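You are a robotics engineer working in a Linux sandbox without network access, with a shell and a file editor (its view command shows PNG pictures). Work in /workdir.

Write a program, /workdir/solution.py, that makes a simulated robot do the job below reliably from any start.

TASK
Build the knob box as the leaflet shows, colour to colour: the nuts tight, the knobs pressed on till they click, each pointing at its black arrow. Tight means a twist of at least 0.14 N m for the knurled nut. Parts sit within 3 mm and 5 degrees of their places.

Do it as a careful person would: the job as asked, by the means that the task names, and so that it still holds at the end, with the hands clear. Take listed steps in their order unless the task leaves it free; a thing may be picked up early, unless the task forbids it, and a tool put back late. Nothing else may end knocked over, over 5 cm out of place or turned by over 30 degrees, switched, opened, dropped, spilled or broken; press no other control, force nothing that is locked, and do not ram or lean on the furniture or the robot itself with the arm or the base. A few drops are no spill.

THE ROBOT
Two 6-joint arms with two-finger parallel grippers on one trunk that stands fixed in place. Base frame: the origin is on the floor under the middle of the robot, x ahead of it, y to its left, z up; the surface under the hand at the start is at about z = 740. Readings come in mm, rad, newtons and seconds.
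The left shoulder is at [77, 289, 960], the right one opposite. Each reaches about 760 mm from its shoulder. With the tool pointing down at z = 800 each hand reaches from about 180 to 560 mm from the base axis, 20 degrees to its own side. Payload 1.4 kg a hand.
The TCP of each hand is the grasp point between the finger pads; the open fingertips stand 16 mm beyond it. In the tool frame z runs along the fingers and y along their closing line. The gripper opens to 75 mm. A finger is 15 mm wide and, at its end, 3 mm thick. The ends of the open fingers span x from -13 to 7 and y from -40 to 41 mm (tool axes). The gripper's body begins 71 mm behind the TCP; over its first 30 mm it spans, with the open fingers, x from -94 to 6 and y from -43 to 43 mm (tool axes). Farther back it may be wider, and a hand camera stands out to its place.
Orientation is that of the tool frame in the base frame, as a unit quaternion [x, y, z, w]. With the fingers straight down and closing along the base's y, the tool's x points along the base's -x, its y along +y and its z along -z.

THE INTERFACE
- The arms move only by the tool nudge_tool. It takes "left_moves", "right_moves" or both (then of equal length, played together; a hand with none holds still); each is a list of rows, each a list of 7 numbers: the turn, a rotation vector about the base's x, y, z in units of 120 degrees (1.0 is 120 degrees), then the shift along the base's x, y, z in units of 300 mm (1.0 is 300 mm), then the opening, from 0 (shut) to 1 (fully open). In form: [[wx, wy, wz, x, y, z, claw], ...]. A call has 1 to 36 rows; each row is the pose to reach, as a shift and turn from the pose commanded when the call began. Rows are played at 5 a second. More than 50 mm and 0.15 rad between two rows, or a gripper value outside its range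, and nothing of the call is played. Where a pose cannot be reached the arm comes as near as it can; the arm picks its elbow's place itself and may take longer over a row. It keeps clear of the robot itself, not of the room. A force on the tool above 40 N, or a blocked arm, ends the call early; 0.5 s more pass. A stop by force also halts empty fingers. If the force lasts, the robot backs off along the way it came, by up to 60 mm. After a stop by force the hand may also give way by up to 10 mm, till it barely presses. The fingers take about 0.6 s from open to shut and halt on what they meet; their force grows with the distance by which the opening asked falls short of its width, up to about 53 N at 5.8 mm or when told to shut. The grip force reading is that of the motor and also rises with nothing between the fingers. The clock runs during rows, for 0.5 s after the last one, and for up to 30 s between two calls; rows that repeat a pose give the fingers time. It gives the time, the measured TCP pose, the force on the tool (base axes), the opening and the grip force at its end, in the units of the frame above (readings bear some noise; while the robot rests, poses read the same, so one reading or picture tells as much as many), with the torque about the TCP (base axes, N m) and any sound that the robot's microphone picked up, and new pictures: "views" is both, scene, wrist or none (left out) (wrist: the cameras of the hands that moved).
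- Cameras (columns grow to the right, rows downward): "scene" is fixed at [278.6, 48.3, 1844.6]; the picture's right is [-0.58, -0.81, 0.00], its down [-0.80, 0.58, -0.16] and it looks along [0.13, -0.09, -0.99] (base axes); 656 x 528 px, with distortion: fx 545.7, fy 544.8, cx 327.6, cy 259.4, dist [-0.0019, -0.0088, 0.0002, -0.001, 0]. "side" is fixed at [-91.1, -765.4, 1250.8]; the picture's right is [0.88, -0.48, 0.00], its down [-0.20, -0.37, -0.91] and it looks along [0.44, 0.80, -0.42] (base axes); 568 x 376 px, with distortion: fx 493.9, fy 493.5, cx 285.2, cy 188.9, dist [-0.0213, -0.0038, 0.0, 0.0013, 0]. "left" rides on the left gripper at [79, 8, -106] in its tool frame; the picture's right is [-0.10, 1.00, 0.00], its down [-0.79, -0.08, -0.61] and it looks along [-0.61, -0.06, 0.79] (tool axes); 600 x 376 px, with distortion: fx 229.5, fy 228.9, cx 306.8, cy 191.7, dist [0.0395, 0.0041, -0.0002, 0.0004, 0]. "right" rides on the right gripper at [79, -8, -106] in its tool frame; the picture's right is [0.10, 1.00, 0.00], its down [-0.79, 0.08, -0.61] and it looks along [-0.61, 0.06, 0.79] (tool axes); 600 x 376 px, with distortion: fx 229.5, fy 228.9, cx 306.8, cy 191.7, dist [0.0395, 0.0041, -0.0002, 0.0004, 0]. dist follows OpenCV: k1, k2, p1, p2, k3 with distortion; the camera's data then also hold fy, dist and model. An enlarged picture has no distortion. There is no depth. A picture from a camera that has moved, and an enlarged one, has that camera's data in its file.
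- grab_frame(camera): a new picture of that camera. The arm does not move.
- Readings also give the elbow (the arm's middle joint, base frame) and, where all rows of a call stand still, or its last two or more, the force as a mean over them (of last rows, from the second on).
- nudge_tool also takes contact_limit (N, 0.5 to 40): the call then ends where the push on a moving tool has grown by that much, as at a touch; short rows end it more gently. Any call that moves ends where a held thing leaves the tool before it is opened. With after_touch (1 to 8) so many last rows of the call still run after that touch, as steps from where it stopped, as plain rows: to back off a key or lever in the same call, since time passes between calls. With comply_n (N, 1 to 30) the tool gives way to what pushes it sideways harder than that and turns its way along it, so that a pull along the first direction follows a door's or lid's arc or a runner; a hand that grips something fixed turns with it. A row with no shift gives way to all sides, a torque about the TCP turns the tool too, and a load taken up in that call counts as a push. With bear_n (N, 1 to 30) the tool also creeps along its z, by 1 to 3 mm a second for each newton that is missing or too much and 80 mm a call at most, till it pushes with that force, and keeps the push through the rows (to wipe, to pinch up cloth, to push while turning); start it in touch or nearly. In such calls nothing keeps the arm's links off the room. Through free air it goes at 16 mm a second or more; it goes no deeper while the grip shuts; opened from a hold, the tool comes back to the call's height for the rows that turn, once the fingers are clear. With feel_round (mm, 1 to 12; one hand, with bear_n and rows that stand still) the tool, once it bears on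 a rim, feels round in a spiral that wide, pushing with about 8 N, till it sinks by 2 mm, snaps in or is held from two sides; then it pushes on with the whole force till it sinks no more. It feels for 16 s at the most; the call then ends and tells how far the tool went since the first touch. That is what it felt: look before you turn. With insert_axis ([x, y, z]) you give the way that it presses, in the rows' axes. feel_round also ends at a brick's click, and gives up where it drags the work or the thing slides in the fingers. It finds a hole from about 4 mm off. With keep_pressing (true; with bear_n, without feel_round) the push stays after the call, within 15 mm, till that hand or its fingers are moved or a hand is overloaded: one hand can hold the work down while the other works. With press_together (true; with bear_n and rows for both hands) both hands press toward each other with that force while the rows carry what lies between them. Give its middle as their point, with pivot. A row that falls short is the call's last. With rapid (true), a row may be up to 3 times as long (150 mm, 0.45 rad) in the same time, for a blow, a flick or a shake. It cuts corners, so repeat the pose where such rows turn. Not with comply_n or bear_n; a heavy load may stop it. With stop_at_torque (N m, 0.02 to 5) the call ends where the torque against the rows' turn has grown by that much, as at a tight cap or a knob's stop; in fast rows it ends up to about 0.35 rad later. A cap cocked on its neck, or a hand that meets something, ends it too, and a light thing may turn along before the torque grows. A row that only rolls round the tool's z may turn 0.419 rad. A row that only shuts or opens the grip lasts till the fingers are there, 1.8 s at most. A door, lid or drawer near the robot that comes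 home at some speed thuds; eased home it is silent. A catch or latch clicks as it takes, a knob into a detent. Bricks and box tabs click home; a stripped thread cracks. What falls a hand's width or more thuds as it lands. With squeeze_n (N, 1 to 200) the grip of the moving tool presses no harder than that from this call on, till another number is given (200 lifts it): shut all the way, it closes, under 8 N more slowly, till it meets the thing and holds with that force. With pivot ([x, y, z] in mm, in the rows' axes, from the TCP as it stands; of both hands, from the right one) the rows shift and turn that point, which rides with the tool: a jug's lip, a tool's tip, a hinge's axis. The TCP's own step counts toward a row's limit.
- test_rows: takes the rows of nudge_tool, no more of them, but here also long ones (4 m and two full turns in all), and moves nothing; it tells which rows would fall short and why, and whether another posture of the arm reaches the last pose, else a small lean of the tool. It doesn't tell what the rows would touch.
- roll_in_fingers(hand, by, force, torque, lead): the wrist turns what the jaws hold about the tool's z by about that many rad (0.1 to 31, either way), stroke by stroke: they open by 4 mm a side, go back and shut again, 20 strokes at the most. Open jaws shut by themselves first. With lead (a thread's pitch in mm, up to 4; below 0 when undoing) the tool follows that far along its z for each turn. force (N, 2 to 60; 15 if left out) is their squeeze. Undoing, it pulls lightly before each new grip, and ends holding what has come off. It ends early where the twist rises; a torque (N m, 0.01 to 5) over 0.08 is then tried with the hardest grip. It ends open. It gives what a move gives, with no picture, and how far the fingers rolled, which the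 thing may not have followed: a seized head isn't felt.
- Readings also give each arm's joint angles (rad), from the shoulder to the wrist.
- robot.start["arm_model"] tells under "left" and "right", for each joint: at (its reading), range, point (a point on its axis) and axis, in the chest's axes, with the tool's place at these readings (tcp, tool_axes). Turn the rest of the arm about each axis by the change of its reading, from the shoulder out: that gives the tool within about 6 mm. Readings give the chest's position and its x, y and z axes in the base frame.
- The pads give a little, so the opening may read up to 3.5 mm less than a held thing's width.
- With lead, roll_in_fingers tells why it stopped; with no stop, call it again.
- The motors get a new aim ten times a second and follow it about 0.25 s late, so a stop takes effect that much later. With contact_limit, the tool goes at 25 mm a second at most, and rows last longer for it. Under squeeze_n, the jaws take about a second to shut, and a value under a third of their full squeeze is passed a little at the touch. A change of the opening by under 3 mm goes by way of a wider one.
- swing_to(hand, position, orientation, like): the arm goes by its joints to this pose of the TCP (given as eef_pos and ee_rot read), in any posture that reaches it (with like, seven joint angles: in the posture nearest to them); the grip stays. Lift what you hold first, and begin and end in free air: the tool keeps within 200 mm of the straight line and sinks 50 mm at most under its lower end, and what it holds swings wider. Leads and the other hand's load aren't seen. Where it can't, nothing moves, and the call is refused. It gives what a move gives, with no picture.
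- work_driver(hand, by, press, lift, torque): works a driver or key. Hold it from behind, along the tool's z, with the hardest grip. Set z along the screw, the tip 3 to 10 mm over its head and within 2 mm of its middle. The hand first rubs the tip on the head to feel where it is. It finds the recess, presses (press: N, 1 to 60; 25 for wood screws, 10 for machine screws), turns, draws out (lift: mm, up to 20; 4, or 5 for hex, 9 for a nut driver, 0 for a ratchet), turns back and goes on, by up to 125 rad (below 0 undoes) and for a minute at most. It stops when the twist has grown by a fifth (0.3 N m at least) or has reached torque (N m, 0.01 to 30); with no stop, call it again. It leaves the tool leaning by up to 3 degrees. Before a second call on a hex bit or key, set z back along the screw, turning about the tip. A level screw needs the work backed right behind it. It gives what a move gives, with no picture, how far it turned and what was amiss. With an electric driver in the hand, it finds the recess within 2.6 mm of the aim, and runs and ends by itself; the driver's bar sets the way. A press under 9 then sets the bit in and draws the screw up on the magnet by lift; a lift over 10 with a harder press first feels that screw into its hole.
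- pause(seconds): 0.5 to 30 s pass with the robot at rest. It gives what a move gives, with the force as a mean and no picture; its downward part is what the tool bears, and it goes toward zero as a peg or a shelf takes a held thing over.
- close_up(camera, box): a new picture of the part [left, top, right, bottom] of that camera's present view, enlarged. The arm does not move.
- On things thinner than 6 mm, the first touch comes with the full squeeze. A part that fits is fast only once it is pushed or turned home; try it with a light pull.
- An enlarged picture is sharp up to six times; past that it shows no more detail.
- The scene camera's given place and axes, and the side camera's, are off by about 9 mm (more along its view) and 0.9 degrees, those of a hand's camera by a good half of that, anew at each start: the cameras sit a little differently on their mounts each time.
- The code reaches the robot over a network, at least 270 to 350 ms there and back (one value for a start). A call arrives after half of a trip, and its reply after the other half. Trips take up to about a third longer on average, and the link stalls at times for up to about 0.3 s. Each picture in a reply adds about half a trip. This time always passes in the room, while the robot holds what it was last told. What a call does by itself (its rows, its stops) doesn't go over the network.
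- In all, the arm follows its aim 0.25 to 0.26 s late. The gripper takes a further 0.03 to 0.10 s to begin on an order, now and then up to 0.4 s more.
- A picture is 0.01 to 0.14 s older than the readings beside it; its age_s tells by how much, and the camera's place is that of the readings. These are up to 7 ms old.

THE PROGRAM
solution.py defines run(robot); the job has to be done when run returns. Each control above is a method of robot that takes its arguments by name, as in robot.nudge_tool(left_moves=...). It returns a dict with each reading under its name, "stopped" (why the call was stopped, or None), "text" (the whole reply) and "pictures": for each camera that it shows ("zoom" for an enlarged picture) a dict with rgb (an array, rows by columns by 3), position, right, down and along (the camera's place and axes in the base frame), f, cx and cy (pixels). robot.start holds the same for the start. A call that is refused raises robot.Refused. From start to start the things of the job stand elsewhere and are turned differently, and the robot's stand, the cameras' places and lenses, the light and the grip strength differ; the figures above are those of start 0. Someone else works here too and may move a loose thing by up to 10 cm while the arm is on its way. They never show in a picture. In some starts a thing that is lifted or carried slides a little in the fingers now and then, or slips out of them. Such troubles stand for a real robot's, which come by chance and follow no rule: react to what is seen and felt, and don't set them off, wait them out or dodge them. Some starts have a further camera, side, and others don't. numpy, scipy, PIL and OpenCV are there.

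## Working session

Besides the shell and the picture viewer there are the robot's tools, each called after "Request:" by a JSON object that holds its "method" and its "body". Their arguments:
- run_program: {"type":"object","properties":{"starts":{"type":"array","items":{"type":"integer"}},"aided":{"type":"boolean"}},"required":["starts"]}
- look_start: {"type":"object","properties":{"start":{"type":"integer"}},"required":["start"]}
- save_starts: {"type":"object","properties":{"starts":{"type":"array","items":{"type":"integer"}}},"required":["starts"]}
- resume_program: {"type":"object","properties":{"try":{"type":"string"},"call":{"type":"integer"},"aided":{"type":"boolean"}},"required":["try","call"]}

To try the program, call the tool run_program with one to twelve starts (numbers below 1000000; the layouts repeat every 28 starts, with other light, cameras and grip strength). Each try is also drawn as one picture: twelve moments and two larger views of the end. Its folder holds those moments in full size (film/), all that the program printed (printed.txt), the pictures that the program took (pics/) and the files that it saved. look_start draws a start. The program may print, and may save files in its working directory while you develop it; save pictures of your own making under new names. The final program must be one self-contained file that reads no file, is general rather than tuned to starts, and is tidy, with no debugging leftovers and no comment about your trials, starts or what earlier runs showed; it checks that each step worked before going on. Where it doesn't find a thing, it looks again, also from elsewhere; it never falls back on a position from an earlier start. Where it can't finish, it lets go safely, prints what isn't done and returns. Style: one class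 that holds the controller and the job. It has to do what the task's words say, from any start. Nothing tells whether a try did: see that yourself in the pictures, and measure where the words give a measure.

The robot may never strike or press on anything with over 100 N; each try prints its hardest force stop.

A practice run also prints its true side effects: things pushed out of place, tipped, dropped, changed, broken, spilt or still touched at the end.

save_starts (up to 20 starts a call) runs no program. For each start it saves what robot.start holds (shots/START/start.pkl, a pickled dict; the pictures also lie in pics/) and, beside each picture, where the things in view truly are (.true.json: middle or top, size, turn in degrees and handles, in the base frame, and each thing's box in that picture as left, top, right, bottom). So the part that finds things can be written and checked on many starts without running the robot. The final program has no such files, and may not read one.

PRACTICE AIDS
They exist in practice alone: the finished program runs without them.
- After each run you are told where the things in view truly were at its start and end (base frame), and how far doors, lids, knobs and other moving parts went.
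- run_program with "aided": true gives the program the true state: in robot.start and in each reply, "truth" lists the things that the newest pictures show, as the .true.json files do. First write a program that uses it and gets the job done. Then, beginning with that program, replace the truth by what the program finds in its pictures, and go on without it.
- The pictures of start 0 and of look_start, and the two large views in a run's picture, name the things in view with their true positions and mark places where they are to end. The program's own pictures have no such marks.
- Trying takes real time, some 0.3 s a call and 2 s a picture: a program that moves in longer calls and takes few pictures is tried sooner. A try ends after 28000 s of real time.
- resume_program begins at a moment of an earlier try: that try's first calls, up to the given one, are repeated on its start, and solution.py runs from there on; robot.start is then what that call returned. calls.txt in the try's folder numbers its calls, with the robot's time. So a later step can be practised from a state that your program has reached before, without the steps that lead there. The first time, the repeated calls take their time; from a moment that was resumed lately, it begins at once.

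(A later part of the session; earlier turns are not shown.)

```bash
cd /workdir && cat src/g_see.py src/g_survey.py src/h_plan.py
```

```text
    # ------------------------------------------------------------- seeing

    def zoom(self, eye, box):
        """An enlarged view of a box, given in shares of the whole picture."""
        box = np.round(box * np.tile(eye.size, 2)).astype(int)
        reply = self.robot.close_up(camera=eye.name, box=box.tolist())
        self.heard += reply['text']
        view = view_of(reply['pictures']['zoom'], eye.tool @ eye.mount)
        if eye is not self.scene:
            view.hidden = np.zeros(view.size[::-1], np.uint8)
            for side in (-1, 1):
                corners = apply(eye.tool, finger_outline(eye.width, side))
                hull = cv2.convexHull(project(view, corners).astype(np.int32))
                cv2.fillConvexPoly(view.hidden, hull, 255)
                cv2.polylines(view.hidden, [hull], True, 255, 9)
        return view

    def shoot(self, eye, points, margin):
        """An enlarged view of the points and of so many mm round them."""
        wide = Record(camera=eye.tool @ eye.mount, f=eye.f, centre=eye.centre)
        pad = margin * (wide.camera[:3, 0] + wide.camera[:3, 1])
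        low = np.clip(project(wide, points - pad).min(axis=0) / eye.size, 0, 1)
        high = np.clip(project(wide, points + pad).max(axis=0) / eye.size, 0, 1)
        half = np.clip((high - low).max(), 1 / 6, 1) / 2
        middle = np.clip((low + high) / 2, half, 1 - half)
        return self.zoom(eye, np.r_[middle - half, middle + half])

    def covers(self, part, point=None):
        """The other parts that may hide some of this one."""
        point = part.pose[:3, 3] if point is None else point
        return [(p.form, p.pose) for p in self.parts
                if p is not part and p.pose is not None
                and norm(p.pose[:3, 3] - point)
                < p.form.reach + part.form.reach + 40]

    def scattered(self, part, distance, angle, count):
        """The part's pose, and random poses round it."""
        steps = self.random.normal(size=(count, 6))
        steps *= np.repeat([distance, angle * DEG], 3)
        return [part.pose] + [moved(part.pose, step) for step in steps]

    # -------------------------------------------------------- calibration

    def add_sighting(self, eye, mark, found):
        """Keeps a fit for the calibration; mark None means the fingers."""
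        spread = inv(found.weight) + np.diag([0.02] * 3 + [1e-6] * 3)
        if eye is not self.scene and mark is not None:
            sway = jacobian_of(eye.chain, eye.joints, found.pose[:3, 3])
            spread += 0.002 ** 2 * sway @ sway.T
        eye.sightings.append(Record(
            joints=eye.joints, mark=mark,
            seen=inv(eye.tool @ eye.mount) @ found.pose,
            weight=inv(np.linalg.cholesky(spread))))

    def misses_of(self, eye):
        """How far a camera's sightings are off; outliers count less."""
        if not eye.sightings:
            return []
        joints, marks, seen, weights = zip(
            *((s.joints, s.mark, s.seen, s.weight) for s in eye.sightings))
        tools = (np.array([eye.tool] * len(marks)) if eye is self.scene
                 else forward(eye.chain, joints))
        goals = [mark.pose if mark else tool for mark, tool in zip(marks, tools)]
        misses = weights @ gap(tools @ eye.mount @ seen, np.array(goals))[..., None]
        sizes = norm(misses, axis=1, keepdims=True)
        return (misses / (1 + (sizes / 5) ** 2) ** 0.25).ravel()

    def adjust(self):
        """Finds the arms' offsets and the cameras' places that explain all
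        sightings. The marks are level things of known height."""
        spreads = np.array(
            [np.array([1, 1, 1, 3, 2.5, 2.5]) * DEG] * 2
            + [[15, 8, 5, 1, 1, 3]] * 2 + [[3.5] * 3 + [0.35 * DEG] * 3] * 2
            + [[8] * 3 + [0.6 * DEG] * 3]
            + [[50, 50, 0.3, 0.002, 0.002, 0.2]] * len(self.marks))

        def misses(values):
            steps = values.reshape(-1, 6) * spreads
            for arm, offsets, shifts in zip(self.arms, steps, steps[2:]):
                arm.chain.at = arm.nominal.at - offsets
                arm.chain.foot = arm.nominal.foot + shifts[:3]
                arm.chain.wrist = arm.nominal.wrist + shifts[3:]
                arm.tool = forward(arm.chain, arm.joints)
            for eye, step in zip(self.eyes, steps[4:]):
                eye.mount = moved(eye.given, step)
            for mark, step in zip(self.marks, steps[7:]):
                mark.pose = moved(mark.given, step)
            return np.concatenate([values, *map(self.misses_of, self.eyes)])

        misses(least_squares(misses, np.zeros(spreads.size), method='lm',
                             ftol=1e-3).x)

    def vantages(self, arm, point, distances):
        """Postures, in free air, in which the hand's camera sees a point."""
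        count = 1500
        lean, side, roll, distance = self.random.uniform(
            (-15 * DEG, -30 * DEG, -100 * DEG, distances[0]),
            (55 * DEG, 30 * DEG, 100 * DEG, distances[1]), (count, 4)).T
        way = point - arm.chain.foot
        tools = np.tile(np.eye(4), (count, 1, 1))
        tools[:, :3, :3] = (
            rot(Z * np.arctan2(way[1], way[0])) @ DOWN @ rot(np.outer(-lean, Y))
            @ rot(np.outer(side, X)) @ rot(np.outer(roll, Z)))
        sight = tools[:, :3, :3] @ rot(-Y * 15 * DEG) @ Z
        tools[:, :3, 3] = (point - distance[:, None] * sight
                           - tools[:, :3, :3] @ arm.mount[:3, 3])
        postures, margins = inverse(arm.chain, tools)
        return postures[(margins > 0.2) & (sight[:, 2] < -0.6)
                        & self.has_room(arm, tools, CRUISE + 20)]

    def has_room(self, arm, tools, lowest):
        """Whether the hand stays over a height, within the work area and
        clear of the robot's stand."""
        points = np.vstack([hand_corners(40), WRIST_BALL])
        x, y, z = np.moveaxis(tools[..., :3, :3] @ points.T
                              + tools[..., :3, 3:], -2, 0)
        stand = np.hypot(np.maximum(x - STAND[0], 0), np.maximum(z - STAND[1], 0))
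        middle = self.board.pose[:3, 3]
        return ((z.min(axis=-1) > lowest) & (stand[..., -1] > 78)
                & ((stand > 14) & (x > 80) & (x < middle[0] + 190)
                   & (y * arm.side > -260)
                   & (np.abs(y - middle[1]) < 530)).all(axis=-1))

    def sight_fingers(self, arm):
        form = fingers_form(arm.width)
        view = self.shoot(arm, apply(arm.tool, form.edges[:, :3]), 4)
        view.hidden = None
        guesses = [pose(position=depth * view.camera[:3, 2]) @ arm.tool
                   for depth in (0, -5, 5, -10, 10)]
        found = find(view, form, guesses, 12, slack=(5, 0.004))
        if found.score > 0.7:
            self.add_sighting(arm, None, found)
        return found.score > 0.7

    def scene_fit(self, part):
        """A large part as the scene camera sees it, with the arms away."""
        for arm in self.arms:
            self.park(arm)
        view = self.shoot(self.scene, apply(part.pose, part.form.skin), 25)
        return find(view, part.form, self.scattered(part, 5, 1, 12), 30)

    def calibrate(self, part, count):
        """Shows a level part to all cameras. If it moves meanwhile, its
        sightings are thrown away."""
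        if part.pose is None:
            raise RuntimeError(f'the {part.name} is not found')
        before = self.scene_fit(part)
        if not is_good(before):
            raise RuntimeError(f'the {part.name} is not where it was')
        seen = inv(self.scene.mount) @ before.pose
        part.pose = self.grounded(part, levelled(before.pose), self.scene.mount)
        mark = Record(given=part.pose, pose=part.pose)
        self.marks.append(mark)
        self.add_sighting(self.scene, mark, before)
        try:
            for arm in self.arms:
                self.sight_mark(arm, part, mark, count)
            after = self.scene_fit(part)
            if not (is_good(after)
                    and is_near(after.pose, self.scene.mount @ seen, 6, 4)):
                raise RuntimeError(f'the {part.name} has moved')
        except RuntimeError:
            for eye in self.eyes:
                eye.sightings = [s for s in eye.sightings if s.mark is not mark]
            self.adjust()
            raise

    def sight_mark(self, arm, part, mark, count):
        """Looks at a part with a hand's camera in so many postures."""
        self.park(self.other(arm))
        postures = self.vantages(arm, part.pose[:3, 3], (240, 330))
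        for _ in range(count):
            own = arm.sightings
            used = [s.joints for s in own if s.mark is mark]
            apart = norm(postures[:, None] - (used or [postures.mean(0)]),
                         axis=2).min(axis=1)
            choice = apart.argmax() if used else apart.argmin()
            self.travel(arm, forward(arm.chain, postures[choice]), 40)
            postures = postures[norm(postures - postures[choice], axis=1) > 0.2]
            if sum(s.mark is None for s in own) < 2:
                self.sight_fingers(arm)
            doubt = 1 / (1 + 0.4 * sum(s.mark is not None for s in own))
            view = self.shoot(arm, apply(part.pose, part.form.skin), 45 * doubt)
            found = find(view, part.form, self.scattered(
                part, 12 * doubt, 3 * doubt, int(60 * doubt)), 60 * doubt,
                self.covers(part), (25, 0.12))
            if is_good(found):
                self.add_sighting(arm, mark, found)
                self.adjust()
                part.pose = mark.pose

    # ------------------------------------------------------------- survey

    def grounded(self, part, frame, camera):
        """The pose, moved along the line of sight to where the part rests."""
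        sight = frame[:3, 3] - camera[:3, 3]
        for _ in range(2 * (self.board.pose is not None)):
            hover = self.hover_of(part, frame)
            if part is self.panel and norm(
                    apply(inv(self.board.pose), frame[:3, 3])[:2] - RAILS) < 40:
                hover = frame[2, 3] - RAIL_TOP
            frame = shift(*sight * -hover / sight[2]) @ frame
        return frame

    def find_board(self):
        """Finds the board under the panel, and so levels the scene camera."""
        self.survey([self.panel])
        if self.panel.pose is None:
            raise RuntimeError('the panel is not found')
        mark = Record(pose=levelled(self.panel.pose) @ shift(*-RAILS, 0))
        mark.pose[2, 3], mark.given = TABLE, mark.pose
        found = find(self.zoom(self.scene, np.array([0, 0, 1, 1])),
                     self.board.form, self.scattered(mark, 10, 1, 30), 120,
                     slack=(30, 0.03))
        if found.score < 0.4:
            raise RuntimeError('the board is not found')
        self.marks.append(mark)
        self.add_sighting(self.scene, mark, found)
        self.adjust()
        mark.form, mark.name, self.board = self.board.form, 'board', mark

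    def search_large(self, eye, plan, wanted):
        for row in colour_rows(plan):
            wanted = [part for part in wanted if part.pose is None]
            if not wanted:
                return
            view = self.shoot(eye, apply(row, self.panel.form.skin), 25)
            found, part = max(((find(view, part.form, [
                row @ turn(Z * yaw * DEG) @ shift(*-part.form.middle)
                for yaw in np.arange(-9, 10, 1.5)], 25, slack=(30, 0.1)), part)
                for part in (self.case, self.panel)
                if part is self.case or not part.built),
                key=lambda pair: merit(pair[0]))
            if is_good(found) and part.pose is None:
                part.pose = self.grounded(part, found.pose, view.camera)

    def search_small(self, eye, plan, wanted):
        """Looks closely at the spots of the plan. Gives the doubtful finds."""
        taken = [self.seat_of(pot)[:2, 3] for pot in self.pots
                 if pot.built and self.case.pose is not None]
        points = [point for point in spots(plan)
                  if apply(inv(self.board.pose), point)[1] < 190
                  and all(norm(point[:2] - seat) > 20 for seat in taken)
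                  and self.room_round(point[None], [self.case]) > 6]
        points.sort(key=lambda point: self.room_round(point[None]) < 6)
        places = [Record(point=point, merit=0, view=None)
                  for point in points[:len(wanted) + 24]]
        doubtful = []
        for upright in (True, False):
            for place in places:
                point = place.point
                missing = {p.colour * (p.kind != 'nut') + p.kind: p
                           for p in wanted if p.pose is None}.values()
                if not missing or self.room_round(point[None], [self.case]) < 6:
                    continue
                corners = point + 32 * np.array([X, -X, Y, -Y])
                view = place.view = next(
                    (p.view for p in places
                     if p.view and in_sight(p.view, corners, []).all()),
                    None) or self.shoot(eye, corners, 10)
                disc = project(view, point + self.random.normal(0, 8, (600, 3)))
                tried = [(find_part(view, p, lying_at(p, point, upright), 16,
                                    self.covers(p, point)), p)
                         for p in missing if p.kind == 'nut' or sample(
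                             paint_map(view, p.colour), disc).mean() > 0.01]
                # From straight above, a pot's top passes for a nut or a knob.
                tried.sort(key=lambda t: (
                    t[1].kind == 'pot' and merit(t[0]) > SURE, merit(t[0])))
                for found, part in tried[-1:]:
                    frame = self.grounded(part, found.pose, view.camera)
                    place.merit = merit(found)
                    if place.merit > SURE:
                        self.claim(part, frame)
                    elif is_good(found):
                        doubtful.append((place.merit, part, frame))
                view.slopes, view.paints = {}, {}
            places = sorted(places, key=lambda p: -p.merit)[:len(wanted) + 5]
        return doubtful

    def claim(self, part, frame):
        """Takes a pose for the part's own, unless another part lies there."""
        middle = apply(frame, [part.form.middle])
        if self.room_round(middle, [self.case, self.panel]) > 3:
            part.pose = frame
        return part.pose is frame

    def survey(self, wanted):
        """Finds loose parts anew. What the scene camera misses is sought
        with the hands' cameras, and with the arms elsewhere."""
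        for part in wanted:
            part.pose = None
        doubtful = []
        for outward, eye in [(0, self.scene), (-180, self.scene),
                             *product((-180, 0), self.arms)]:
            if all(part.pose is not None for part in wanted):
                break
            for arm in self.arms:
                self.park(arm, outward)
            plan = plan_of([self.zoom(eye, np.r_[x, y, x + 0.52, y + 0.52])
                            for x, y in product((0, 0.48), repeat=2)])
            self.search_large(eye, plan, [p for p in wanted if not is_small(p)])
            if self.board.pose is not None:
                doubtful += self.search_small(eye, plan, [
                    p for p in wanted if p.pose is None and is_small(p)])
        for _, like, frame in sorted(doubtful, key=lambda d: -d[0]):
            for part in wanted:
                if part.pose is None and (part is like
                                          or part.kind == like.kind == 'nut'):
                    self.claim(part, frame)

    # ----------------------------------------------------------- planning

    def seat_of(self, part):
        """Where a part belongs, as the case stands now."""
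        return self.case.pose @ shift(*part.seat)

    def floor(self, points, border=0):
        """The height of the table or the board under each point."""
        local = np.abs(apply(inv(self.board.pose), points)[..., :2])
        inside = (local < self.board.form.high[0, :2] + border).all(axis=-1)
        return np.where(inside, BOARD_TOP, TABLE)

    def hover_of(self, part, frame):
        """How far a part in that pose is over the floor."""
        skin = apply(frame, part.form.skin)
        return (skin[:, 2] - self.floor(skin)).min()

    def room_round(self, points, ignored=()):
        """The least distance from the points to any part."""
        return min([40] + [
            distance_to(p.form, p.pose, points) for p in self.parts
            if p.pose is not None and not any(p is q for q in ignored)])

    def reach_costs(self, part, frames):
        """What it costs to hold a part so: by its pose, arm and grasp."""
        grasps = grasps_of(part)
        tools = np.array(frames)[:, None] @ np.array([g.tool for g in grasps])
        lean = np.arccos(np.clip(-tools[..., 2, 2], -1, 1))
        base = (np.array([g.cost for g in grasps]) + (lean / 0.6) ** 2
                + 10 * np.maximum(tools[..., 2, 0], 0) ** 2)
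        lowest = (tools[..., 2, :3] @ hand_corners(grasps[0].opening).T
                  + tools[..., 2, 3:]).min(axis=-1)
        feet = [[apply(f, part.form.skin)[:, 2].min()] for f in frames]
        base[lowest - feet < -10 * (part.kind == 'panel')] += 40
        costs = []
        for arm in self.arms:
            joints, margin = inverse(arm.chain, tools)
            margin = np.minimum(margin, inverse(arm.chain, lifted(tools, 70))[1])
            cost = (base + 0.2 / np.clip(margin, 0.01, 0.5)
                    + (joints[..., 5] / 2) ** 2 + (joints[..., 0] / 2) ** 2)
            costs.append(np.where(
                (margin > 0.06) & self.has_room(arm, tools, 0), cost, np.inf))
        return np.stack(costs, axis=1)

    def crowd_costs(self, part, frame, costs):
        """Those costs, with what the hand would come near at that pose."""
        hover = np.clip(self.hover_of(part, frame), -6, 0)
        near = [(p.form, p.pose) for p in self.parts
                if p is not part and p.pose is not None
                and norm(p.pose[:3, 3] - frame[:3, 3]) < p.form.reach + 200]
        for index, grasp in enumerate(grasps_of(part)):
            if np.isinf(costs[:, index]).all():
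                continue
            skin = apply(frame @ grasp.tool, hand_skin(grasp.opening))
            room = 0
            if ((skin[:, 2] - self.floor(skin)).min() > hover
                    and distance_to(part.form, frame, skin) > 0.8):
                room = min([40] + [distance_to(*n, skin) for n in near])
            costs[:, index] += 40 / room ** 2 if room > 1 else np.inf
        return costs

    def free_places(self, part, attitude, wish, count):
        """Level, free places for a part, the nearest to a wish first."""
        grid = np.array(list(product(range(-100, 101, 20), range(-160, 161, 20))))
        places = []
        for offset in sorted(grid, key=norm):
            frame = pose(attitude, (*(wish + offset), 0))
            frame = lifted(frame, -self.hover_of(part, frame))
            skin = apply(frame, part.form.skin)
            if (self.floor(skin, 20).max() == self.floor(skin, -20).min()
                    and skin[:, 0].min() > 190
                    and self.room_round(skin, [part]) > 35
                    and (part is self.case
                         or distance_to(self.case.form, SITE, skin) > 39)):
                places.append(frame)
                if len(places) == count:
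                    break
        return places

    def stages_for(self, part):
        """Poses in which a part can be put down to be gripped anew. One that
        lies over may be let go aslant, to drop onto its face or side."""
        spins = [turn(Z * yaw * DEG) for yaw in range(0, 360, 30)]
        if part is self.panel:
            return []
        if part is self.case:
            return [place for spin in spins for place in self.free_places(
                part, spin[:3, :3], SITE[:2, 3], 1)]
        tilt, hinge = tilt_of(part.pose), unit(np.cross(part.pose[:3, 2], Z))
        attitudes = [np.eye(3)]
        if lies_over(part):
            attitudes = [rot(hinge * (tilt - rest * DEG)) @ part.pose[:3, :3]
                         for rest in (30, 90, 118)]
        stages = [place @ spin @ pose(attitude)
                  for wish in np.array([(330, -220), (330, 220), (250, 0)])
                  for place in self.free_places(part, np.eye(3), wish, 1)
                  for spin in spins for attitude in attitudes]
        return [lifted(s, -self.hover_of(part, s)) for s in stages]

    def plan(self, part, goals, favourite=None):
        """The first move on the cheapest way of a part to one of the goals,
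        or, with none, to any stage where it comes to stand upright.

        The way may lead over stages, where the part is gripped anew.
        """
        frames = [*goals, *self.stages_for(part)]
        costs, grasps = self.reach_costs(part, frames), grasps_of(part)
        low, high = LEANS[part.kind]
        release = 8 * (part.kind in ('nut', 'panel'))
        for goal, cost in zip(goals, costs):
            cost[:, [not low <= g.lean <= high for g in grasps]] = np.inf
            self.crowd_costs(part, lifted(goal, release), cost)
        costs = costs.reshape(len(frames), -1)
        ends = [i < len(goals) if goals else tilt_of(frame) < 45 * DEG
                for i, frame in enumerate(frames)]
        rest = np.where(ends, 0, np.inf)
        for _ in range(4):
            onward = (costs + rest[:, None]).min(axis=0)
            rest = np.minimum(rest, (costs + onward).min(axis=1) + 4)
        total = onward + self.crowd_costs(
            part, part.pose, self.reach_costs(part, [part.pose])[0]).ravel()
        if favourite:
            total -= 1.5 * (np.arange(len(total)) == favourite.index)
        index = total.argmin()
        if np.isinf(total[index]):
            raise RuntimeError(f'no hand can get at the {part.name}')
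        stop = (costs[:, index] + rest).argmin()
        return Record(index=index, arm=self.arms[index // len(grasps)],
                      grasp=grasps[index % len(grasps)], goal=frames[stop],
                      final=ends[stop])
```

```bash
cd /workdir && cat src/i_job.py src/j_build.py src/k_job.py; cat dev/harness.py dev/full.py; cat off.py ed.py dry.py
```

```text
    # ----------------------------------------------------------- handling

    def look(self, eye, part, search=12, loose=False):
        """Finds a part near where it is thought to be. A loose one may also
        lie another way round."""
        view = self.shoot(eye, apply(part.pose, part.form.skin), search + 4)
        covers, middle = self.covers(part), apply(part.pose, part.form.middle)
        rounds = [self.scattered(part, 2, 1, 4),
                  self.scattered(part, 6, 8 if is_small(part) else 4, 30)]
        if loose and is_small(part):
            rounds[0] += lying_at(part, middle, True)
            rounds.append(lying_at(part, middle, False))
        finds = []
        for guesses in rounds:
            finds.append(find_part(view, part, guesses, search, covers))
            if merit(finds[-1]) > SURE:
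                break
        found = max(finds, key=merit)
        if is_good(found):
            flat = loose and tilt_of(found.pose) < 3 * DEG
            part.pose = levelled(found.pose) if flat else found.pose
        return is_good(found)

    def look_at_box(self, eye, part):
        """Finds the box anew, as seen round the place of a part."""
        view = self.shoot(eye, apply(self.seat_of(part), part.form.skin),
                          15 if part is self.panel else 60)
        found = find(view, self.case.form, self.scattered(self.case, 2, 0.7, 6),
                     15, self.covers(self.case))
        if not is_good(found) or tilt_of(found.pose) > 6 * DEG:
            raise RuntimeError('the box is not where it was')
        self.case.pose = (levelled(found.pose @ shift(*part.seat))
                          @ shift(*-part.seat))

    def add_to_box(self, part):
        """From now on the part counts as a piece of the case's shape."""
        part.built, part.pose = True, None
        self.case.form = joined([self.case.form, part.form],
                                [np.zeros(3), part.seat])

    def check_hold(self, arm, eye):
        """Finds how the part in a hand sits between the fingers."""
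        part = arm.load
        part.pose = arm.tool @ arm.hold
        if not self.look(eye, part, 8):
            raise RuntimeError(f'the {part.name} is not seen in the fingers')
        arm.hold = inv(arm.tool) @ part.pose

    def pick(self, part, goals):
        """Picks a part up so that it can get to one of the goals."""
        move = None
        for _ in range(5):
            looked, move = move, self.plan(part, goals, move)
            arm, tool = move.arm, part.pose @ move.grasp.tool
            if looked and is_near(arm.tool, lifted(tool, 45), 12, 12):
                break
            self.park(self.other(arm))
            self.travel(arm, lifted(tool, 45), max(move.grasp.opening, 45))
            if not self.look(arm, part, 25, loose=True):
                raise RuntimeError(f'the {part.name} is not where it was')
        else:
            raise RuntimeError(f'the {part.name} looks different each time')
        arm.opening = move.grasp.opening
        self.follow(arm, straight(arm.tool, lifted(tool, 35))
                    + straight(lifted(tool, 35), tool))
        if move.grasp.touch and tilt_of(part.pose) < 10 * DEG:
            self.lower(arm, tool, beyond=8)
        else:
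            self.settle(arm, tool)
        self.grip(arm, 0, HARDEST if part is self.case else 30)
        if abs(arm.width - move.grasp.width + 1) > 3.5:
            raise RuntimeError(f'the fingers shut to {arm.width} mm '
                               f'on the {part.name}')
        arm.load, arm.hold = part, inv(arm.tool) @ part.pose
        arm.origin = arm.tool
        return move

    def let_go(self, arm):
        """Opens the fingers a little and takes them away upward."""
        self.relax(arm)
        if arm.load:
            arm.load.pose = arm.tool @ arm.hold
        self.grip(arm, min(arm.width + 18, OPEN))
        arm.load = None
        self.follow(arm, straight(arm.tool, lifted(arm.tool, 40)))

    def put_down(self, arm, frame):
        part = arm.load
        self.travel(arm, lifted(frame, 25) @ inv(arm.hold))
        self.check_hold(arm, arm)
        goal = frame @ inv(arm.hold)
        self.follow(arm, straight(arm.tool, lifted(goal, 3)))
        self.lower(arm, goal, beyond=15)
        self.let_go(arm)
        if tilt_of(frame) < 45 * DEG:
            frame = levelled(frame)
        part.pose = lifted(frame, -self.hover_of(part, frame))

    def bring(self, part, goals):
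        """Picks a part up, on stages if need be, till it can reach a goal."""
        for _ in range(5):
            move = self.pick(part, goals)
            if move.final:
                return move
            self.put_down(move.arm, move.goal)
        raise RuntimeError(f'the {part.name} cannot be turned as it has to be')

    def relocate(self, part, goals=()):
        """Moves a part to a goal; with none, upright to some free place."""
        move = self.bring(part, goals)
        self.put_down(move.arm, move.goal)

    def watch(self, arm, worker):
        """Turns a hand's camera on the box, clear of the other's tool."""
        point = self.case.pose[:3, 3] + (0, 50 * arm.side, 35)
        postures = self.vantages(arm, point, (280, 360))
        corners = hand_corners(OPEN)
        rooms = [norm(apply(tool, corners)[:, None] - apply(worker, corners),
                      axis=2).min() for tool in forward(arm.chain, postures)]
        merit = np.minimum(rooms, 110) - 30 * np.abs(postures[:, 5])
        self.travel(arm, forward(arm.chain, postures[merit.argmax()]), OPEN)

    # ----------------------------------------------------------- building

    def fit_in(self, part):
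        """Puts a part in its place; a nut only onto the start of its thread.
        Gives the hand whose camera shows it there."""
        spins = range(0, 360, 60 if part.kind == 'nut' else 360)
        move = self.bring(part, [self.seat_of(part) @ turn(Z * spin * DEG)
                                 for spin in spins])
        arm, eye, (entry, rest) = move.arm, move.arm, ENTRIES[part.kind]
        place = inv(self.case.pose) @ move.goal
        above = lifted(move.goal, entry + 22) @ inv(arm.hold)
        on_shaft = part.kind != 'pot' and norm(gap(part.pose, move.goal)[:2]) < 9
        if part is self.panel:
            eye = self.other(arm)
            self.watch(eye, above)
            self.look_at_box(eye, part)
        if not on_shaft:
            self.travel(arm, above)
        self.check_hold(arm, eye)
        if part is not self.panel:
            self.look_at_box(eye, part)
        goal = self.case.pose @ place @ inv(arm.hold)
        self.heard = ''
        if on_shaft:
            self.follow(arm, straight(arm.tool, lifted(
                goal, arm.tool[2, 3] - goal[2, 3])))
        for radius in (5, 8, 11, 0):
            if self.lower(arm, goal, entry, beyond=6) < rest + 3.5 or not radius:
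                break
            self.wiggle(arm, goal, radius)
        if arm.tool[2, 3] - goal[2, 3] > rest + 7:
            raise RuntimeError(f'the {part.name} does not go down')
        if part.kind == 'knob':
            self.press(arm)
        self.let_go(arm)
        return eye

    def press(self, arm):
        """Presses the knob in the hand on till it clicks."""
        self.grip(arm, 0, HARDEST)
        for push in (10, 20, 30):
            self.follow(arm, [arm.tool] * 5, push)
            if 'snap' in self.heard or 'click' in self.heard:
                arm.load.clicked = True
                return

    def sits_right(self, eye, part, height=0):
        """Whether a part is seen in its place, or so much over it."""
        part.pose = lifted(self.seat_of(part), height)
        if part is not self.panel:
            self.look_at_box(eye, part)
        part.pose = seat = lifted(self.seat_of(part), height)
        if not self.look(eye, part):
            raise RuntimeError(f'the {part.name} is not seen in its place')
        middle = shift(*part.form.middle)
        miss = gap(part.pose @ middle, seat @ middle)
        sight = unit(seat[:3, 3] - (eye.tool @ eye.mount)[:3, 3])
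        return (norm(np.cross(miss[:3], sight)) < 2.5
                and norm(miss[3:5]) < 5 * DEG
                and (abs(miss[5]) < 4 * DEG or part.kind == 'nut'))

    def wrench(self, nut, angle, height):
        """The tool's pose round a nut, its tips so high over the panel."""
        return (self.seat_of(nut) @ pose(rot(Z * angle) @ DOWN, Z * height)
                @ shift(1, 0, -TIP))

    def sweep_for(self, nut):
        """The arm that can turn a nut farthest, from and to which angle."""
        sweeps = []
        for arm in self.arms:
            x, y, _ = apply(inv(self.seat_of(nut)), arm.chain.foot)
            angles = np.arctan2(-y, -x) + np.arange(120, -121, -5) * DEG
            tools = np.array([self.wrench(nut, a, 20) for a in angles])
            free = inverse(arm.chain, tools)[1] > 0.12
            runs = np.split(angles, np.flatnonzero(~free))
            sweeps.append((arm, max(runs, key=len)[1:], np.hypot(x, y)))
        arm, angles, _ = max(sweeps, key=lambda s: len(s[1]) - s[2] / 20)
        if len(angles) < 12:
            raise RuntimeError(f'no hand can turn the {nut.name}')
        return arm, angles[0], angles[-1]

    def twist(self, arm, nut, start, end, height, **options):
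        shares = eased(abs(end - start) / 0.13)
        return self.follow(arm, [self.wrench(nut, start + share * (end - start),
                                             height) for share in shares],
                           **options)

    def tighten(self, nut):
        """Screws a nut down, stroke by stroke. It is tight once a fresh grip
        meets the full twist straight away."""
        arm, first, last = self.sweep_for(nut)
        self.park(self.other(arm))
        self.travel(arm, self.wrench(nut, first, 40), 32)
        self.look_at_box(arm, nut)
        touch = self.lower(arm, self.wrench(nut, first, 0), 5, 8)
        if abs(touch) > 6:
            raise RuntimeError(f'the fingers do not get round the {nut.name}')
        level, angle, careful = arm.tool[2, 3] + 3.3, first, 0
        for _ in range(int(60 / (first - last)) + 4):
            height = level - self.wrench(nut, angle, 0)[2, 3]
            self.settle(arm, self.wrench(nut, angle, height))
            self.grip(arm, 0, HARDEST)
            if abs(arm.width - 19.5) > 2.5:
                raise RuntimeError(f'the fingers missed the {nut.name}')
            gripped, tight = angle, False
            while angle > last + 3 * DEG and not tight:
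                if careful:
                    self.twist(arm, nut, angle, angle - 5 * DEG, height, push=2)
                    careful, angle = careful - 1, angle - 5 * DEG
                elif self.twist(arm, nut, angle, last, height, push=3,
                                stop_at_torque=TIGHT):
                    turned = inv(self.wrench(nut, (first + last) / 2, 0))
                    angle = (first + last) / 2 + yaw_of(arm.tool @ turned)
                    careful = 6
                else:
                    angle = last
                tight = arm.torque[2] > TIGHT
            self.relax(arm)
            self.grip(arm, 30)
            if tight and gripped - angle < 11 * DEG:
                self.let_go(arm)
                if not self.sits_right(arm, nut):
                    raise RuntimeError(f'the {nut.name} is stuck half way')
                return self.add_to_box(nut)
            careful = 6 if tight else careful
            if angle < last + 30 * DEG:
                self.twist(arm, nut, angle, first, height + 1)
                self.look_at_box(arm, nut)
                angle = first
        raise RuntimeError(f'the {nut.name} does not get tight')

    def settle(self, arm, goal):
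        """Edges the tool to within about a millimetre of the goal."""
        for _ in range(5):
            miss = gap(goal, arm.tool)[:3]
            if abs(miss[2]) < 1 and norm(miss[:2]) < 2:
                return
            self.nudge(arm, 0.9 * miss)

    # ------------------------------------------------------------ the job

    def survey_all(self):
        """Finds all that isn't built in yet, and shares out the nuts."""
        self.survey([part for part in self.parts if not part.built])
        nuts = [nut for nut in self.nuts if not nut.built]
        poses = sorted((nut.pose for nut in nuts),
                       key=lambda p: np.inf if p is None else -p[1, 3])
        for nut, frame in zip(nuts, poses):
            nut.pose = frame

    def site_case(self):
        """Stands the case flat on the table, where the hands work best."""
        if self.case.pose is None:
            raise RuntimeError('the case is not found')
        skin = apply(self.case.pose, self.case.form.skin)
        if (is_near(self.case.pose, SITE, 40, 12)
                and self.floor(skin, 4).max() == TABLE):
            return
        for part in self.parts[1:]:
            if part.pose is not None and distance_to(
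                    self.case.form, SITE, apply(part.pose, part.form.skin)) < 28:
                self.relocate(part)
        self.relocate(self.case, [SITE])

    def prepare_case(self):
        self.site_case()
        self.calibrate(self.case, 3)

    def mount(self, part):
        """Puts a part in its place and makes sure that it sits there. One
        that is found nowhere else is looked for in its place."""
        self.site_case()
        for _ in range(4):
            if part.pose is None:
                eye = self.arms[int(part.seat[0] > 0)]
                self.watch(eye, self.other(eye).tool)
            else:
                if lies_over(part):
                    self.relocate(part)
                eye = self.fit_in(part)
            if part.kind == 'nut':
                if self.sits_right(eye, part, THREAD):
                    part.built, part.pose = True, None
                    return
            elif self.sits_right(eye, part) and (part.clicked
                                                 or part.kind != 'knob'):
                self.add_to_box(part)
                return
        raise RuntimeError(f'the {part.name} does not sit right')

    def withdraw(self):
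        """Puts back what the hands hold, and parks them."""
        for arm in sorted(self.arms, key=lambda arm: bool(arm.load)):
            if arm.load:
                self.relax(arm)
            if arm.opening == 0 and arm.width > 3:
                if arm.load:
                    self.travel(arm, lifted(arm.origin, 15))
                    self.lower(arm, arm.origin, 15, 5)
                self.let_go(arm)
            arm.load = None
            self.park(arm)

    def attempt(self, step, *arguments):
        """Does a step. After a mishap it looks round and tries again."""
        for tries in range(TRIES):
            try:
                if tries:
                    self.withdraw()
                    self.survey_all()
                step(*arguments)
                return True
            except (RuntimeError, self.robot.Refused) as mishap:
                print(f'Mishap: {mishap}')
        return False

    def build(self):
        steps = [('finding the board', self.find_board),
                 ('calibrating', self.calibrate, self.panel, 5),
                 ('finding the parts', self.survey_all),
                 ('standing the case ready', self.prepare_case)]
        for part in self.parts[1:]:
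            steps.append((f'fitting the {part.name}', self.mount, part))
            if part.kind == 'nut':
                steps.append((f'tightening the {part.name}', self.tighten, part))
        while steps and self.attempt(*steps[0][1:]):
            steps.pop(0)
        left = [step[0] for step in steps]
        if not self.attempt(self.withdraw):
            left.append('parking the hands')
        print('Not done: ' + ', '.join(left) if left else 'The box is built.')


def run(robot):
    KnobBoxBuilder(robot).build()


# ------------------------------------------------------------ dev harness
import pickle, time, os, sys, traceback
np.set_printoptions(precision=1, suppress=True, linewidth=200)
cv2.setNumThreads(1)
LOG = open('log.txt', 'w')
DEV = Record(calls=0, t=0, truth={}, depth=0, n=0, t0=time.time(), texts=set(), last=None, quiet=False)
def log(*a): print(f'[{DEV.calls} {DEV.t:.0f}]' + ' ' * DEV.depth, *a, file=LOG, flush=True)
def P6(T): return f'{T[:3,3]} yaw{yaw_of(T)/DEG:.1f} tilt{tilt_of(T)/DEG:.1f}'
def G6(a, b): return gap(a, b) / [1, 1, 1, DEG, DEG, DEG]
class Spy:
    def __init__(s, robot):
        s._r = robot; s.start = robot.start; s.Refused = robot.Refused
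        s.take(robot.start)
    def take(s, r):
        DEV.t = r.get('t', DEV.t)
        if r.get('truth'): DEV.truth = r['truth']
        DEV.last = r
    def __getattr__(s, name):
        def call(**k):
            try: r = getattr(s._r, name)(**k)
            except s.Refused as e:
                log('REFUSED', name, e); DEV.calls += 1; raise
            DEV.calls += 1; s.take(r)
            if name in ('close_up', 'grab_frame'):
                for l in r['text'].split('\n'):
                    if any(w in l for w in ('sound', 'click', 'crack', 'thud', 'heard')): log('SOUND', l[:200])
            else:
                notes = [l for l in r['text'].split('\n') if l and not l.startswith(('left_', 'right_', 't:', 'chest', 'left joints', 'right joints', 'truth', 'stops so'))]
                if notes: log('NOTE', name, str(notes)[:500])
            return r
        return call
def overlay(view, form, T, covers, name):
    im = view.rgb.copy()
    e = edges_from(form, apply(inv(T), view.camera[:3, 3])); Pts = apply(T, e[:, :3])
    for u in project(view, Pts[in_sight(view, Pts, [(form, T), *covers])]):
        cv2.circle(im, (int(u[0] * 8), int(u[1] * 8)), 6, (255, 0, 255), -1, cv2.LINE_AA, 3)
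    os.makedirs('ov', exist_ok=True); cv2.imwrite(f'ov/{name}.jpg', im[..., ::-1])
_find = find
def find(view, form, guesses, search, covers=(), *a, **k):
    t = time.process_time(); r = _find(view, form, guesses, search, covers, *a, **k); DEV.n += 1
    name = f'{DEV.calls:04d}_{DEV.n:03d}'
    if DEV.quiet: return r
    b = DEV.b; who = {id(p.form): p.name for p in [b.board, *b.parts]}
    log(f'find {name} {who.get(id(form))} s{r.score:.2f} m{r.match:.2f} n{r.count} d', G6(r.pose, guesses[0]), P6(r.pose), f'{time.process_time()-t:.1f}s')
    overlay(view, form, r.pose, covers, name)
    pickle.dump(dict(png=cv2.imencode('.png', view.rgb)[1], camera=view.camera, f=view.f, centre=view.centre, hidden=None if view.hidden is None else cv2.imencode('.png', view.hidden)[1],
        who=who.get(id(form)), guesses=guesses, search=search, covers=[(who.get(id(f)), T) for f, T in covers], a=a, k=k, built=[p.name for p in b.parts[1:] if p.built], pose=r.pose, score=r.score, match=r.match, truth=DEV.truth), open(f'ov/{name}.pkl', 'wb'))
    return r
def trace(name, after=None, quiet=False):
    f = getattr(KnobBoxBuilder, name)
    def g(self, *a, **k):
        args = ' '.join(x.name if hasattr(x, 'name') else f'{x:.4g}' if isinstance(x, (int, float)) else '' for x in a)
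        if not quiet: log(name, args)
        DEV.depth += 1
        try: r = f(self, *a, **k)
        except RuntimeError as e:
            if not getattr(e, 'told', 0): log('ERR', name, e); e.told = 1
            raise
        finally: DEV.depth -= 1
        if after: after(self, r, *a, **k)
        return r
    g.__name__ = name; setattr(KnobBoxBuilder, name, g)
def save_state(b, tag):
    d = {k: v for k, v in vars(b).items() if k not in ('robot', 'grasps')}
    pickle.dump((d, DEV.calls), open(f'state_{DEV.calls}.pkl', 'wb')); log('STATE', tag, f'real {time.time()-DEV.t0:.0f}s cpu {time.process_time():.0f}s')
def load_state(robot, path):
    b = DEV.b = KnobBoxBuilder.__new__(KnobBoxBuilder); d, DEV.calls = pickle.load(open(path, 'rb'))
    vars(b).update(d); b.robot = Spy(robot)
    for p in b.parts:
        f = globals()[p.kind + '_form']; p.form = f(p.colour) if p.kind in ('pot', 'knob') else f()
        p.seat = b.part_of(p.kind, p.form, p.colour).seat
    for p in b.parts[1:]:
        if p.built: b.add_to_box(p)
    for arm in b.arms: vars(arm).setdefault('strain', 0)
    log('resumed at t', robot.start.get('t'))
    return b
trace('calibrate', lambda b, r, *a: log('CAL', [norm(np.reshape(b.misses_of(e), (-1, 6)), axis=1) for e in b.eyes], P6(b.board.pose)), True)
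trace('plan', lambda b, r, part, *a: log('plan', part.name, r.arm.name, 'lean', r.grasp.lean, 'w', r.grasp.width, 'final', r.final, P6(r.goal)), True)
trace('travel', lambda b, r, arm, goal, *a: log('travel', arm.name, goal[:3, 3], 'miss', G6(goal, arm.tool)), True)
trace('grip', lambda b, r, arm, *a, **k: log('grip', arm.name, a, arm.width, 'F', arm.force), True)
_lower = KnobBoxBuilder.lower
def lower(self, arm, goal, *a, **k):
    DEV.goal = goal; DEV.steps = [str(G6(arm.tool, goal)[:3])]
    try: return _lower(self, arm, goal, *a, **k)
    finally:
        log('lower', ' '.join(DEV.steps), 'rot', G6(goal, arm.tool)[3:]); DEV.goal = None
KnobBoxBuilder.lower = lower; DEV.goal = None
trace('nudge', lambda b, r, arm, *a: DEV.steps.append('(%.1f %.1f z%.1f F%.0f)' % (*G6(arm.tool, DEV.goal)[:3], arm.force[2])) if DEV.goal is not None else 0, True)
for _n in ('pick', 'put_down', 'fit_in', 'calibrate', 'tighten', 'press', 'wiggle'): trace(_n)
trace('twist', lambda b, r, arm, nut, a0, a1, h, **k: log('twist %.0f %.0f' % (a0 / DEG, a1 / DEG), r, G6(arm.tool, b.wrench(nut, a1, 0))[:3], 'h %.1f' % h, arm.width, 'F', arm.force, 'T', arm.torque[2]), True)
trace('settle', lambda b, r, arm, goal: log('settle', G6(arm.tool, goal)), True)
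trace('sits_right', lambda b, r, eye, part, *a: log('SEAT', part.name, r, G6(part.pose, b.seat_of(part)), true_seat(part)), True)
def true_seat(part):
    c = [t for t in DEV.truth if kind_of(t) == 'case']; ts = [t for t in DEV.truth if kind_of(t) == part.kind]
    if not c or not ts: return ''
    S = truth_poses(dict(c[0], tilt=0))[0] @ shift(*part.seat); t = min(ts, key=lambda t: norm(t['centre'] - S[:3, 3]))
    return f"TRUE {G6(truth_poses(dict(t, tilt=0))[0], S)[[0, 1, 2, 5]]} tilt {t['tilt']}"
def kind_of(t):
    n = t['name']
    return 'board' if 'board' in n else 'case' if 'case' in n else 'panel' if 'panel' in n else 'pot' if 'potent' in n else 'nut' if 'nut' in n else 'knob' if n.endswith('knob') else None
def truth_poses(t):
    mid = {'board': [0, 0, 8.5], 'case': [0, 0, 11.5], 'panel': [0, 0, 1.5], 'pot': [0, -4.5, 20], 'nut': [0, 0, 4], 'knob': [0, 0, 9]}[kind_of(t)]
    out = []
    for a in (np.arange(0, 360, 15) * DEG if t['tilt'] else [0]):
        z = np.array([np.sin(t['tilt'] * DEG) * np.cos(a), np.sin(t['tilt'] * DEG) * np.sin(a), np.cos(t['tilt'] * DEG)])
        for R in ([swing(Z, z) @ rot(Z * t['yaw'] * DEG)] if t['tilt'] < 60 else [swing(Z, z) @ rot(Z * b) for b in np.arange(12) * 30 * DEG]):
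            out.append(pose(R, np.array(t['centre']) - R @ mid))
    return out
def tell_truth(*kinds):
    for t in DEV.truth:
        if kind_of(t) in kinds and (kind_of(t) in ('case', 'panel') or norm(np.array(t['centre']) - DEV.b.case.pose[:3, 3]) < 110): log('TRUE', {k: v for k, v in t.items() if k not in ('box', 'size')})
for _n in ('site_case', 'relocate', 'withdraw', 'watch'): trace(_n)
trace('survey', lambda b, r, *a: log('SURVEY', '; '.join(f'{p.name} ' + ('NONE' if p.pose is None else '%.0f %.0f y%.0f t%.0f' % (*p.pose[:2, 3], yaw_of(p.pose) / DEG, tilt_of(p.pose) / DEG)) for p in a[0])))
_attempt = KnobBoxBuilder.attempt
def attempt(self, step, *a):
    tag = step.__name__ + ' ' + ' '.join(x.name for x in a if hasattr(x, 'name'))
    done = vars(self).setdefault('dev_done', [])
    if tag in done: return True
    if STOP and any(STOP in d for d in done) and 'withdraw' not in tag: return True
    log('STEP', tag); r = _attempt(self, step, *a)
    if r and 'withdraw' not in tag:
        done.append(tag)
        if DEV.last.get('left_eef_pos') is None or 1: self.note(self.robot.pause(seconds=0.5))
        save_state(self, tag)
    return r
KnobBoxBuilder.attempt = attempt
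_print = print
def print(*a, **k):
    if 'file' not in k: log('PRINT', *a)
    _print(*a, **k)
_survey = KnobBoxBuilder.survey
def survey(self, *a):
    DEV.quiet = True
    try: return _survey(self, *a)
    finally: DEV.quiet = False
KnobBoxBuilder.survey = survey
def run(robot):
    try:
        if robot.start.get('t', 0) > 1:
            b = load_state(robot, RESUME)
        else: b = DEV.b = KnobBoxBuilder(Spy(robot))
        b.build()
    except Exception: log(traceback.format_exc())
    log('END')
import sys, os, glob, pickle
os.makedirs('/workdir/tmp/off', exist_ok=True); os.chdir('/workdir/tmp/off')
exec(compile(''.join(open(f).read() for f in sorted(glob.glob('/workdir/src/*.py')) + ['/workdir/dev/harness.py']), 'all.py', 'exec'))
class NoRobot:
    class Refused(Exception): pass
    start = {}
def state(run, n=-1):
    fs = sorted(glob.glob(f'/workdir/runs/{run}/state_*.pkl'), key=lambda f: int(f.split('_')[-1][:-4]))
    return load_state(NoRobot, fs[n])
def rec(path):
    d = pickle.load(open(glob.glob('/workdir/runs/' + path + '*.pkl')[0], 'rb'))
    v = view_of(dict(rgb=cv2.imdecode(d['png'], 1), f=d['f'], cx=d['centre'][0], cy=d['centre'][1]), d['camera'])
    if d['hidden'] is not None: v.hidden = cv2.imdecode(d['hidden'], 0)
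    return v, d
def sub(path, *pairs):
    s = open('/workdir/' + path).read()
    for a, b in zip(pairs[::2], pairs[1::2]):
        assert s.count(a) == 1, (path, s.count(a), a)
        s = s.replace(a, b)
    open('/workdir/' + path, 'w').write(s)
def method(path, name, text):
    """Replaces (or with text '' removes) a def by name."""
    import re
    s = open('/workdir/' + path).read()
    m = re.search(r'^( *)def ' + name + r'\(', s, re.M); assert m, name
    ind = len(m.group(1)); e = re.compile(r'\n+(?= {0,%d}\S)' % ind).search(s, m.end())
    end = e.start() + 1 if e else len(s)
    if not text and e: end = e.end()
    open('/workdir/' + path, 'w').write(s[:m.start()] + text.lstrip('\n') + s[end:])
exec(open('/workdir/off.py').read())
def pick(self, part, goals):
    m = self.plan(part, goals); OUT.append(f"{part.name.replace('yellow','y').replace('green','g').replace('blue','b').replace('red','r').replace(' ','')}:{m.arm.name[0]}{m.grasp.lean}" + ('P' if m.grasp.width == 31 else '') + ('' if m.final else '>')); return m
def put_down(self, arm, frame): CUR[0].pose = frame
def bring(self, part, goals, f=KnobBoxBuilder.bring): CUR[0] = part; return f(self, part, goals)
def fit_in(self, part): self.bring(part, [self.seat_of(part) @ turn(Z * s * DEG) for s in range(0, 360, 60 if part.kind == 'nut' else 360)])
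for f in (pick, put_down, bring, fit_in): setattr(KnobBoxBuilder, f.__name__, f)
KnobBoxBuilder.sits_right = lambda *a: True; CUR = [0]
import json
for n in sys.argv[1:]:
    NoRobot.start = pickle.load(open(f'/workdir/shots/{n}/start.pkl', 'rb')); b = DEV.b = KnobBoxBuilder(NoRobot); OUT = []; t0 = time.process_time()
    tr = {}
    for f in glob.glob(f'/workdir/shots/{n}/**/*.true.json', recursive=True):
        d = json.load(open(f))
        for t in (d if isinstance(d, list) else d.get('things', d.get('truth'))): tr[(t['name'], tuple(t['centre']))] = t
    nuts = iter(b.nuts); G = {}
    for t in sorted(tr.values(), key=lambda t: -t['centre'][1]):
        k = kind_of(t)
        if k: p = next(nuts) if k == 'nut' else [p for p in [b.board, *b.parts] if p.kind == k and t['name'].startswith(p.colour)][0]; G[p.name] = truth_poses(t); p.pose = G[p.name][0]
    if b.panel.pose is None: b.panel.pose = b.board.pose @ shift(0, -12, 17)
    b.board.pose = levelled(b.panel.pose) @ shift(0, 12, 0); b.board.pose[2, 3] = TABLE
    for p in b.parts:
        p.clicked = True
        if p.name in G and p is not b.panel: p.pose = min(G[p.name], key=lambda f: abs(b.hover_of(p, f)))
    for p in b.parts[1:]:
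        try:
            if p.pose is None: OUT.append(p.name + '?'); b.add_to_box(p); continue
            b.mount(p)
            if p.kind == 'nut': a, f, l = b.sweep_for(p); b.add_to_box(p); n == '0' and print(a.name, (f - l) / DEG)
        except RuntimeError as e: OUT.append(f'!!{e}'); b.add_to_box(p)
    print(n, ' '.join(OUT), '%.0fs' % (time.process_time() - t0), flush=True)
```

```bash
cd /workdir && for s in 2 8 11 13; do echo == $s; ls runs/025_start$s/state_* | sort -t_ -k4 -n | tr '\n' ' '; echo; ./lg 025_start$s 220 | grep -n "STEP mount panel" ; done; ./lg 025_start2 220 | sed -n '/STEP mount panel/,$p' | head -60
```

```text
== 2
runs/025_start2/state_10.pkl runs/025_start2/state_113.pkl runs/025_start2/state_136.pkl runs/025_start2/state_163.pkl runs/025_start2/state_185.pkl runs/025_start2/state_226.pkl runs/025_start2/state_39.pkl runs/025_start2/state_70.pkl 
188:[226 402] STEP mount panel
== 8
runs/025_start8/state_10.pkl runs/025_start8/state_145.pkl runs/025_start8/state_169.pkl runs/025_start8/state_195.pkl runs/025_start8/state_234.pkl runs/025_start8/state_261.pkl runs/025_start8/state_39.pkl runs/025_start8/state_97.pkl 
187:[261 465] STEP mount panel
== 11
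runs/025_start11/state_124.pkl runs/025_start11/state_155.pkl runs/025_start11/state_179.pkl runs/025_start11/state_204.pkl runs/025_start11/state_227.pkl runs/025_start11/state_268.pkl runs/025_start11/state_38.pkl runs/025_start11/state_9.pkl 
175:[268 451] STEP mount panel
== 13
runs/025_start13/state_10.pkl runs/025_start13/state_1015.pkl runs/025_start13/state_102.pkl runs/025_start13/state_1043.pkl runs/025_start13/state_1084.pkl runs/025_start13/state_1119.pkl runs/025_start13/state_151.pkl runs/025_start13/state_175.pkl runs/025_start13/state_219.pkl runs/025_start13/state_246.pkl runs/025_start13/state_271.pkl runs/025_start13/state_362.pkl runs/025_start13/state_39.pkl runs/025_start13/state_400.pkl runs/025_start13/state_492.pkl runs/025_start13/state_542.pkl runs/025_start13/state_643.pkl runs/025_start13/state_688.pkl runs/025_start13/state_803.pkl runs/025_start13/state_893.pkl runs/025_start13/state_986.pkl 
187:[271 479] STEP mount panel
[226 402] STEP mount panel
[226 402] site_case 
[226 402] fit_in panel
[226 402] pick panel 
[226 402] plan panel left lean 50 w 58 final True [327.8 -10.6 762.3] yaw-89.5 tilt0.0
[227 407] travel right [210. -330. 960.] miss [0. 1.3 -0.9 0.4 -0. -0.1]
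[228 412] travel left [600.2 116.4 811.4] miss [-0.7 -0.8 -2.1 -0.2 0.4 0.]
[229 412] find 0229_120 panel s0.82 m0.78 n413 d [-2.5 1.3 -1.8 0.2 -1.1 -0.1] [598.3 110.4 755.2] yaw-90.3 tilt0.3 0.3s
[229 412] ERR plan no hand can get at the panel
[229 412] PRINT Mishap: no hand can get at the panel
[229 412] withdraw 
[230 419] travel left [210. 330. 960.] miss [-0.5 -2.3 -0.8 -0. 0.1 -0.3]
[230 419] survey 
[257 419] SURVEY case 331 -10 y-90 t1; panel 598 110 y-90 t1; red nut 443 -158 y87 t90; yellow nut 479 391 y0 t2; green nut 557 -168 y-0 t2; blue nut 544 332 y0 t0; red knob 578 -112 y-76 t1; yellow knob 520 -51 y171 t1;
[257 419] site_case 
[257 419] fit_in panel
[257 419] pick panel 
[257 419] plan panel left lean 50 w 58 final True [331.6 -9.8 764.] yaw-90.0 tilt0.5
[258 445] travel left [597.7 117.4 811.4] miss [0.2 -0.7 1.6 -0.1 -0. 0.1]
[259 445] find 0259_166 panel s0.81 m0.78 n425 d [0.1 0.6 -2.3 0.2 -1.1 -0.1] [598.3 110.7 754.7] yaw-90.4 tilt0.3 0.2s
[259 445] find 0259_167 panel s0.81 m0.78 n425 d [0.1 0.6 -2.3 0.2 -1.1 -0.1] [598.4 110.7 754.7] yaw-90.4 tilt0.3 0.7s
[259 445] ERR plan no hand can get at the panel
[259 445] PRINT Mishap: no hand can get at the panel
[259 445] withdraw 
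[260 452] travel left [210. 330. 960.] miss [-0.7 -1.3 -1.4 -0. 0.4 -0.2]
[260 452] survey 
[287 452] SURVEY case 331 -10 y-90 t0; panel 598 110 y-90 t1; red nut 443 -158 y87 t90; yellow nut 479 391 y0 t2; green nut 557 -168 y-0 t2; blue nut 544 332 y0 t1; red knob 578 -112 y-76 t1; yellow knob 523 -52 y172 t12
[287 452] site_case 
[287 452] fit_in panel
[287 452] pick panel 
[287 452] plan panel left lean 50 w 58 final True [331.6 -9.8 763.7] yaw-90.0 tilt0.4
[288 480] travel left [597.7 117.4 811.4] miss [-0.1 -0.9 -1.5 -0.1 0.2 -0.2]
[289 480] find 0289_213 panel s0.82 m0.78 n414 d [-0.5 0.2 -2.8 0.2 -1. -0.1] [597.7 110.4 754.2] yaw-90.5 tilt0.2 0.3s
[289 480] find 0289_214 panel s0.82 m0.78 n414 d [-0.5 0.2 -2.8 0.2 -1. -0.2] [597.7 110.4 754.2] yaw-90.5 tilt0.2 0.8s
[289 480] ERR plan no hand can get at the panel
[289 480] PRINT Mishap: no hand can get at the panel
[289 480] withdraw 
[290 487] travel left [210. 330. 960.] miss [-1. -2. -1.2 0.1 0.4 -0.2]
[290 487] survey 
[317 487] SURVEY case 332 -10 y-90 t0; panel 598 110 y-90 t1; red nut 443 -158 y87 t90; yellow nut 479 391 y0 t1; green nut 557 -168 y-0 t2; blue nut 544 332 y0 t0; red knob 578 -112 y-76 t1; yellow knob 520 -51 y171 t1;
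[317 487] site_case 
[317 487] fit_in panel
[317 487] pick panel 
[317 487] plan panel left lean 50 w 58 final True [331.6 -9.8 763.7] yaw-90.0 tilt0.4
[318 514] travel left [597.7 117.4 811.4] miss [-0.2 -0.6 -1.3 0.1 0.3 -0.1]
[319 514] find 0319_260 panel s0.82 m0.79 n413 d [-0.3 0.3 -2.8 0.1 -1.1 -0.] [598. 110.4 754.2] yaw-90.4 tilt0.2 0.2s
[319 514] ERR plan no hand can get at the panel
[319 514] PRINT Mishap: no hand can get at the panel
[319 514] withdraw 
[320 521] travel left [210. 330. 960.] miss [0.4 -1.7 -0.6 -0.4 0.4 0.]
[320 521] survey 
[346 521] SURVEY case 331 -10 y-90 t0; panel 598 110 y-90 t1; red nut 443 -158 y87 t90; yellow nut 479 391 y0 t1; green nut 557 -168 y-0 t2; blue nut 544 332 y0 t1; red knob 578 -112 y-76 t1; yellow knob 523 -52 y172 t12
[346 521] site_case 
[346 521] fit_in panel
[346 521] pick panel 
[346 521] plan panel left lean 50 w 58 final True [331.6 -9.8 763.3] yaw-90.0 tilt0.5
[347 548] travel left [597.7 117.4 811.4] miss [-0.8 -0.6 -1.9 -0.1 0.2 0.1]
[348 548] find 0348_306 panel s0.82 m0.79 n412 d [-0.4 0.1 -3.1 0.2 -1.1 -0.1] [597.8 110.3 753.9] yaw-90.5 tilt0.2 0.2s
[348 548] ERR plan no hand can get at the panel
[348 548] PRINT Mishap: no hand can get at the panel
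```

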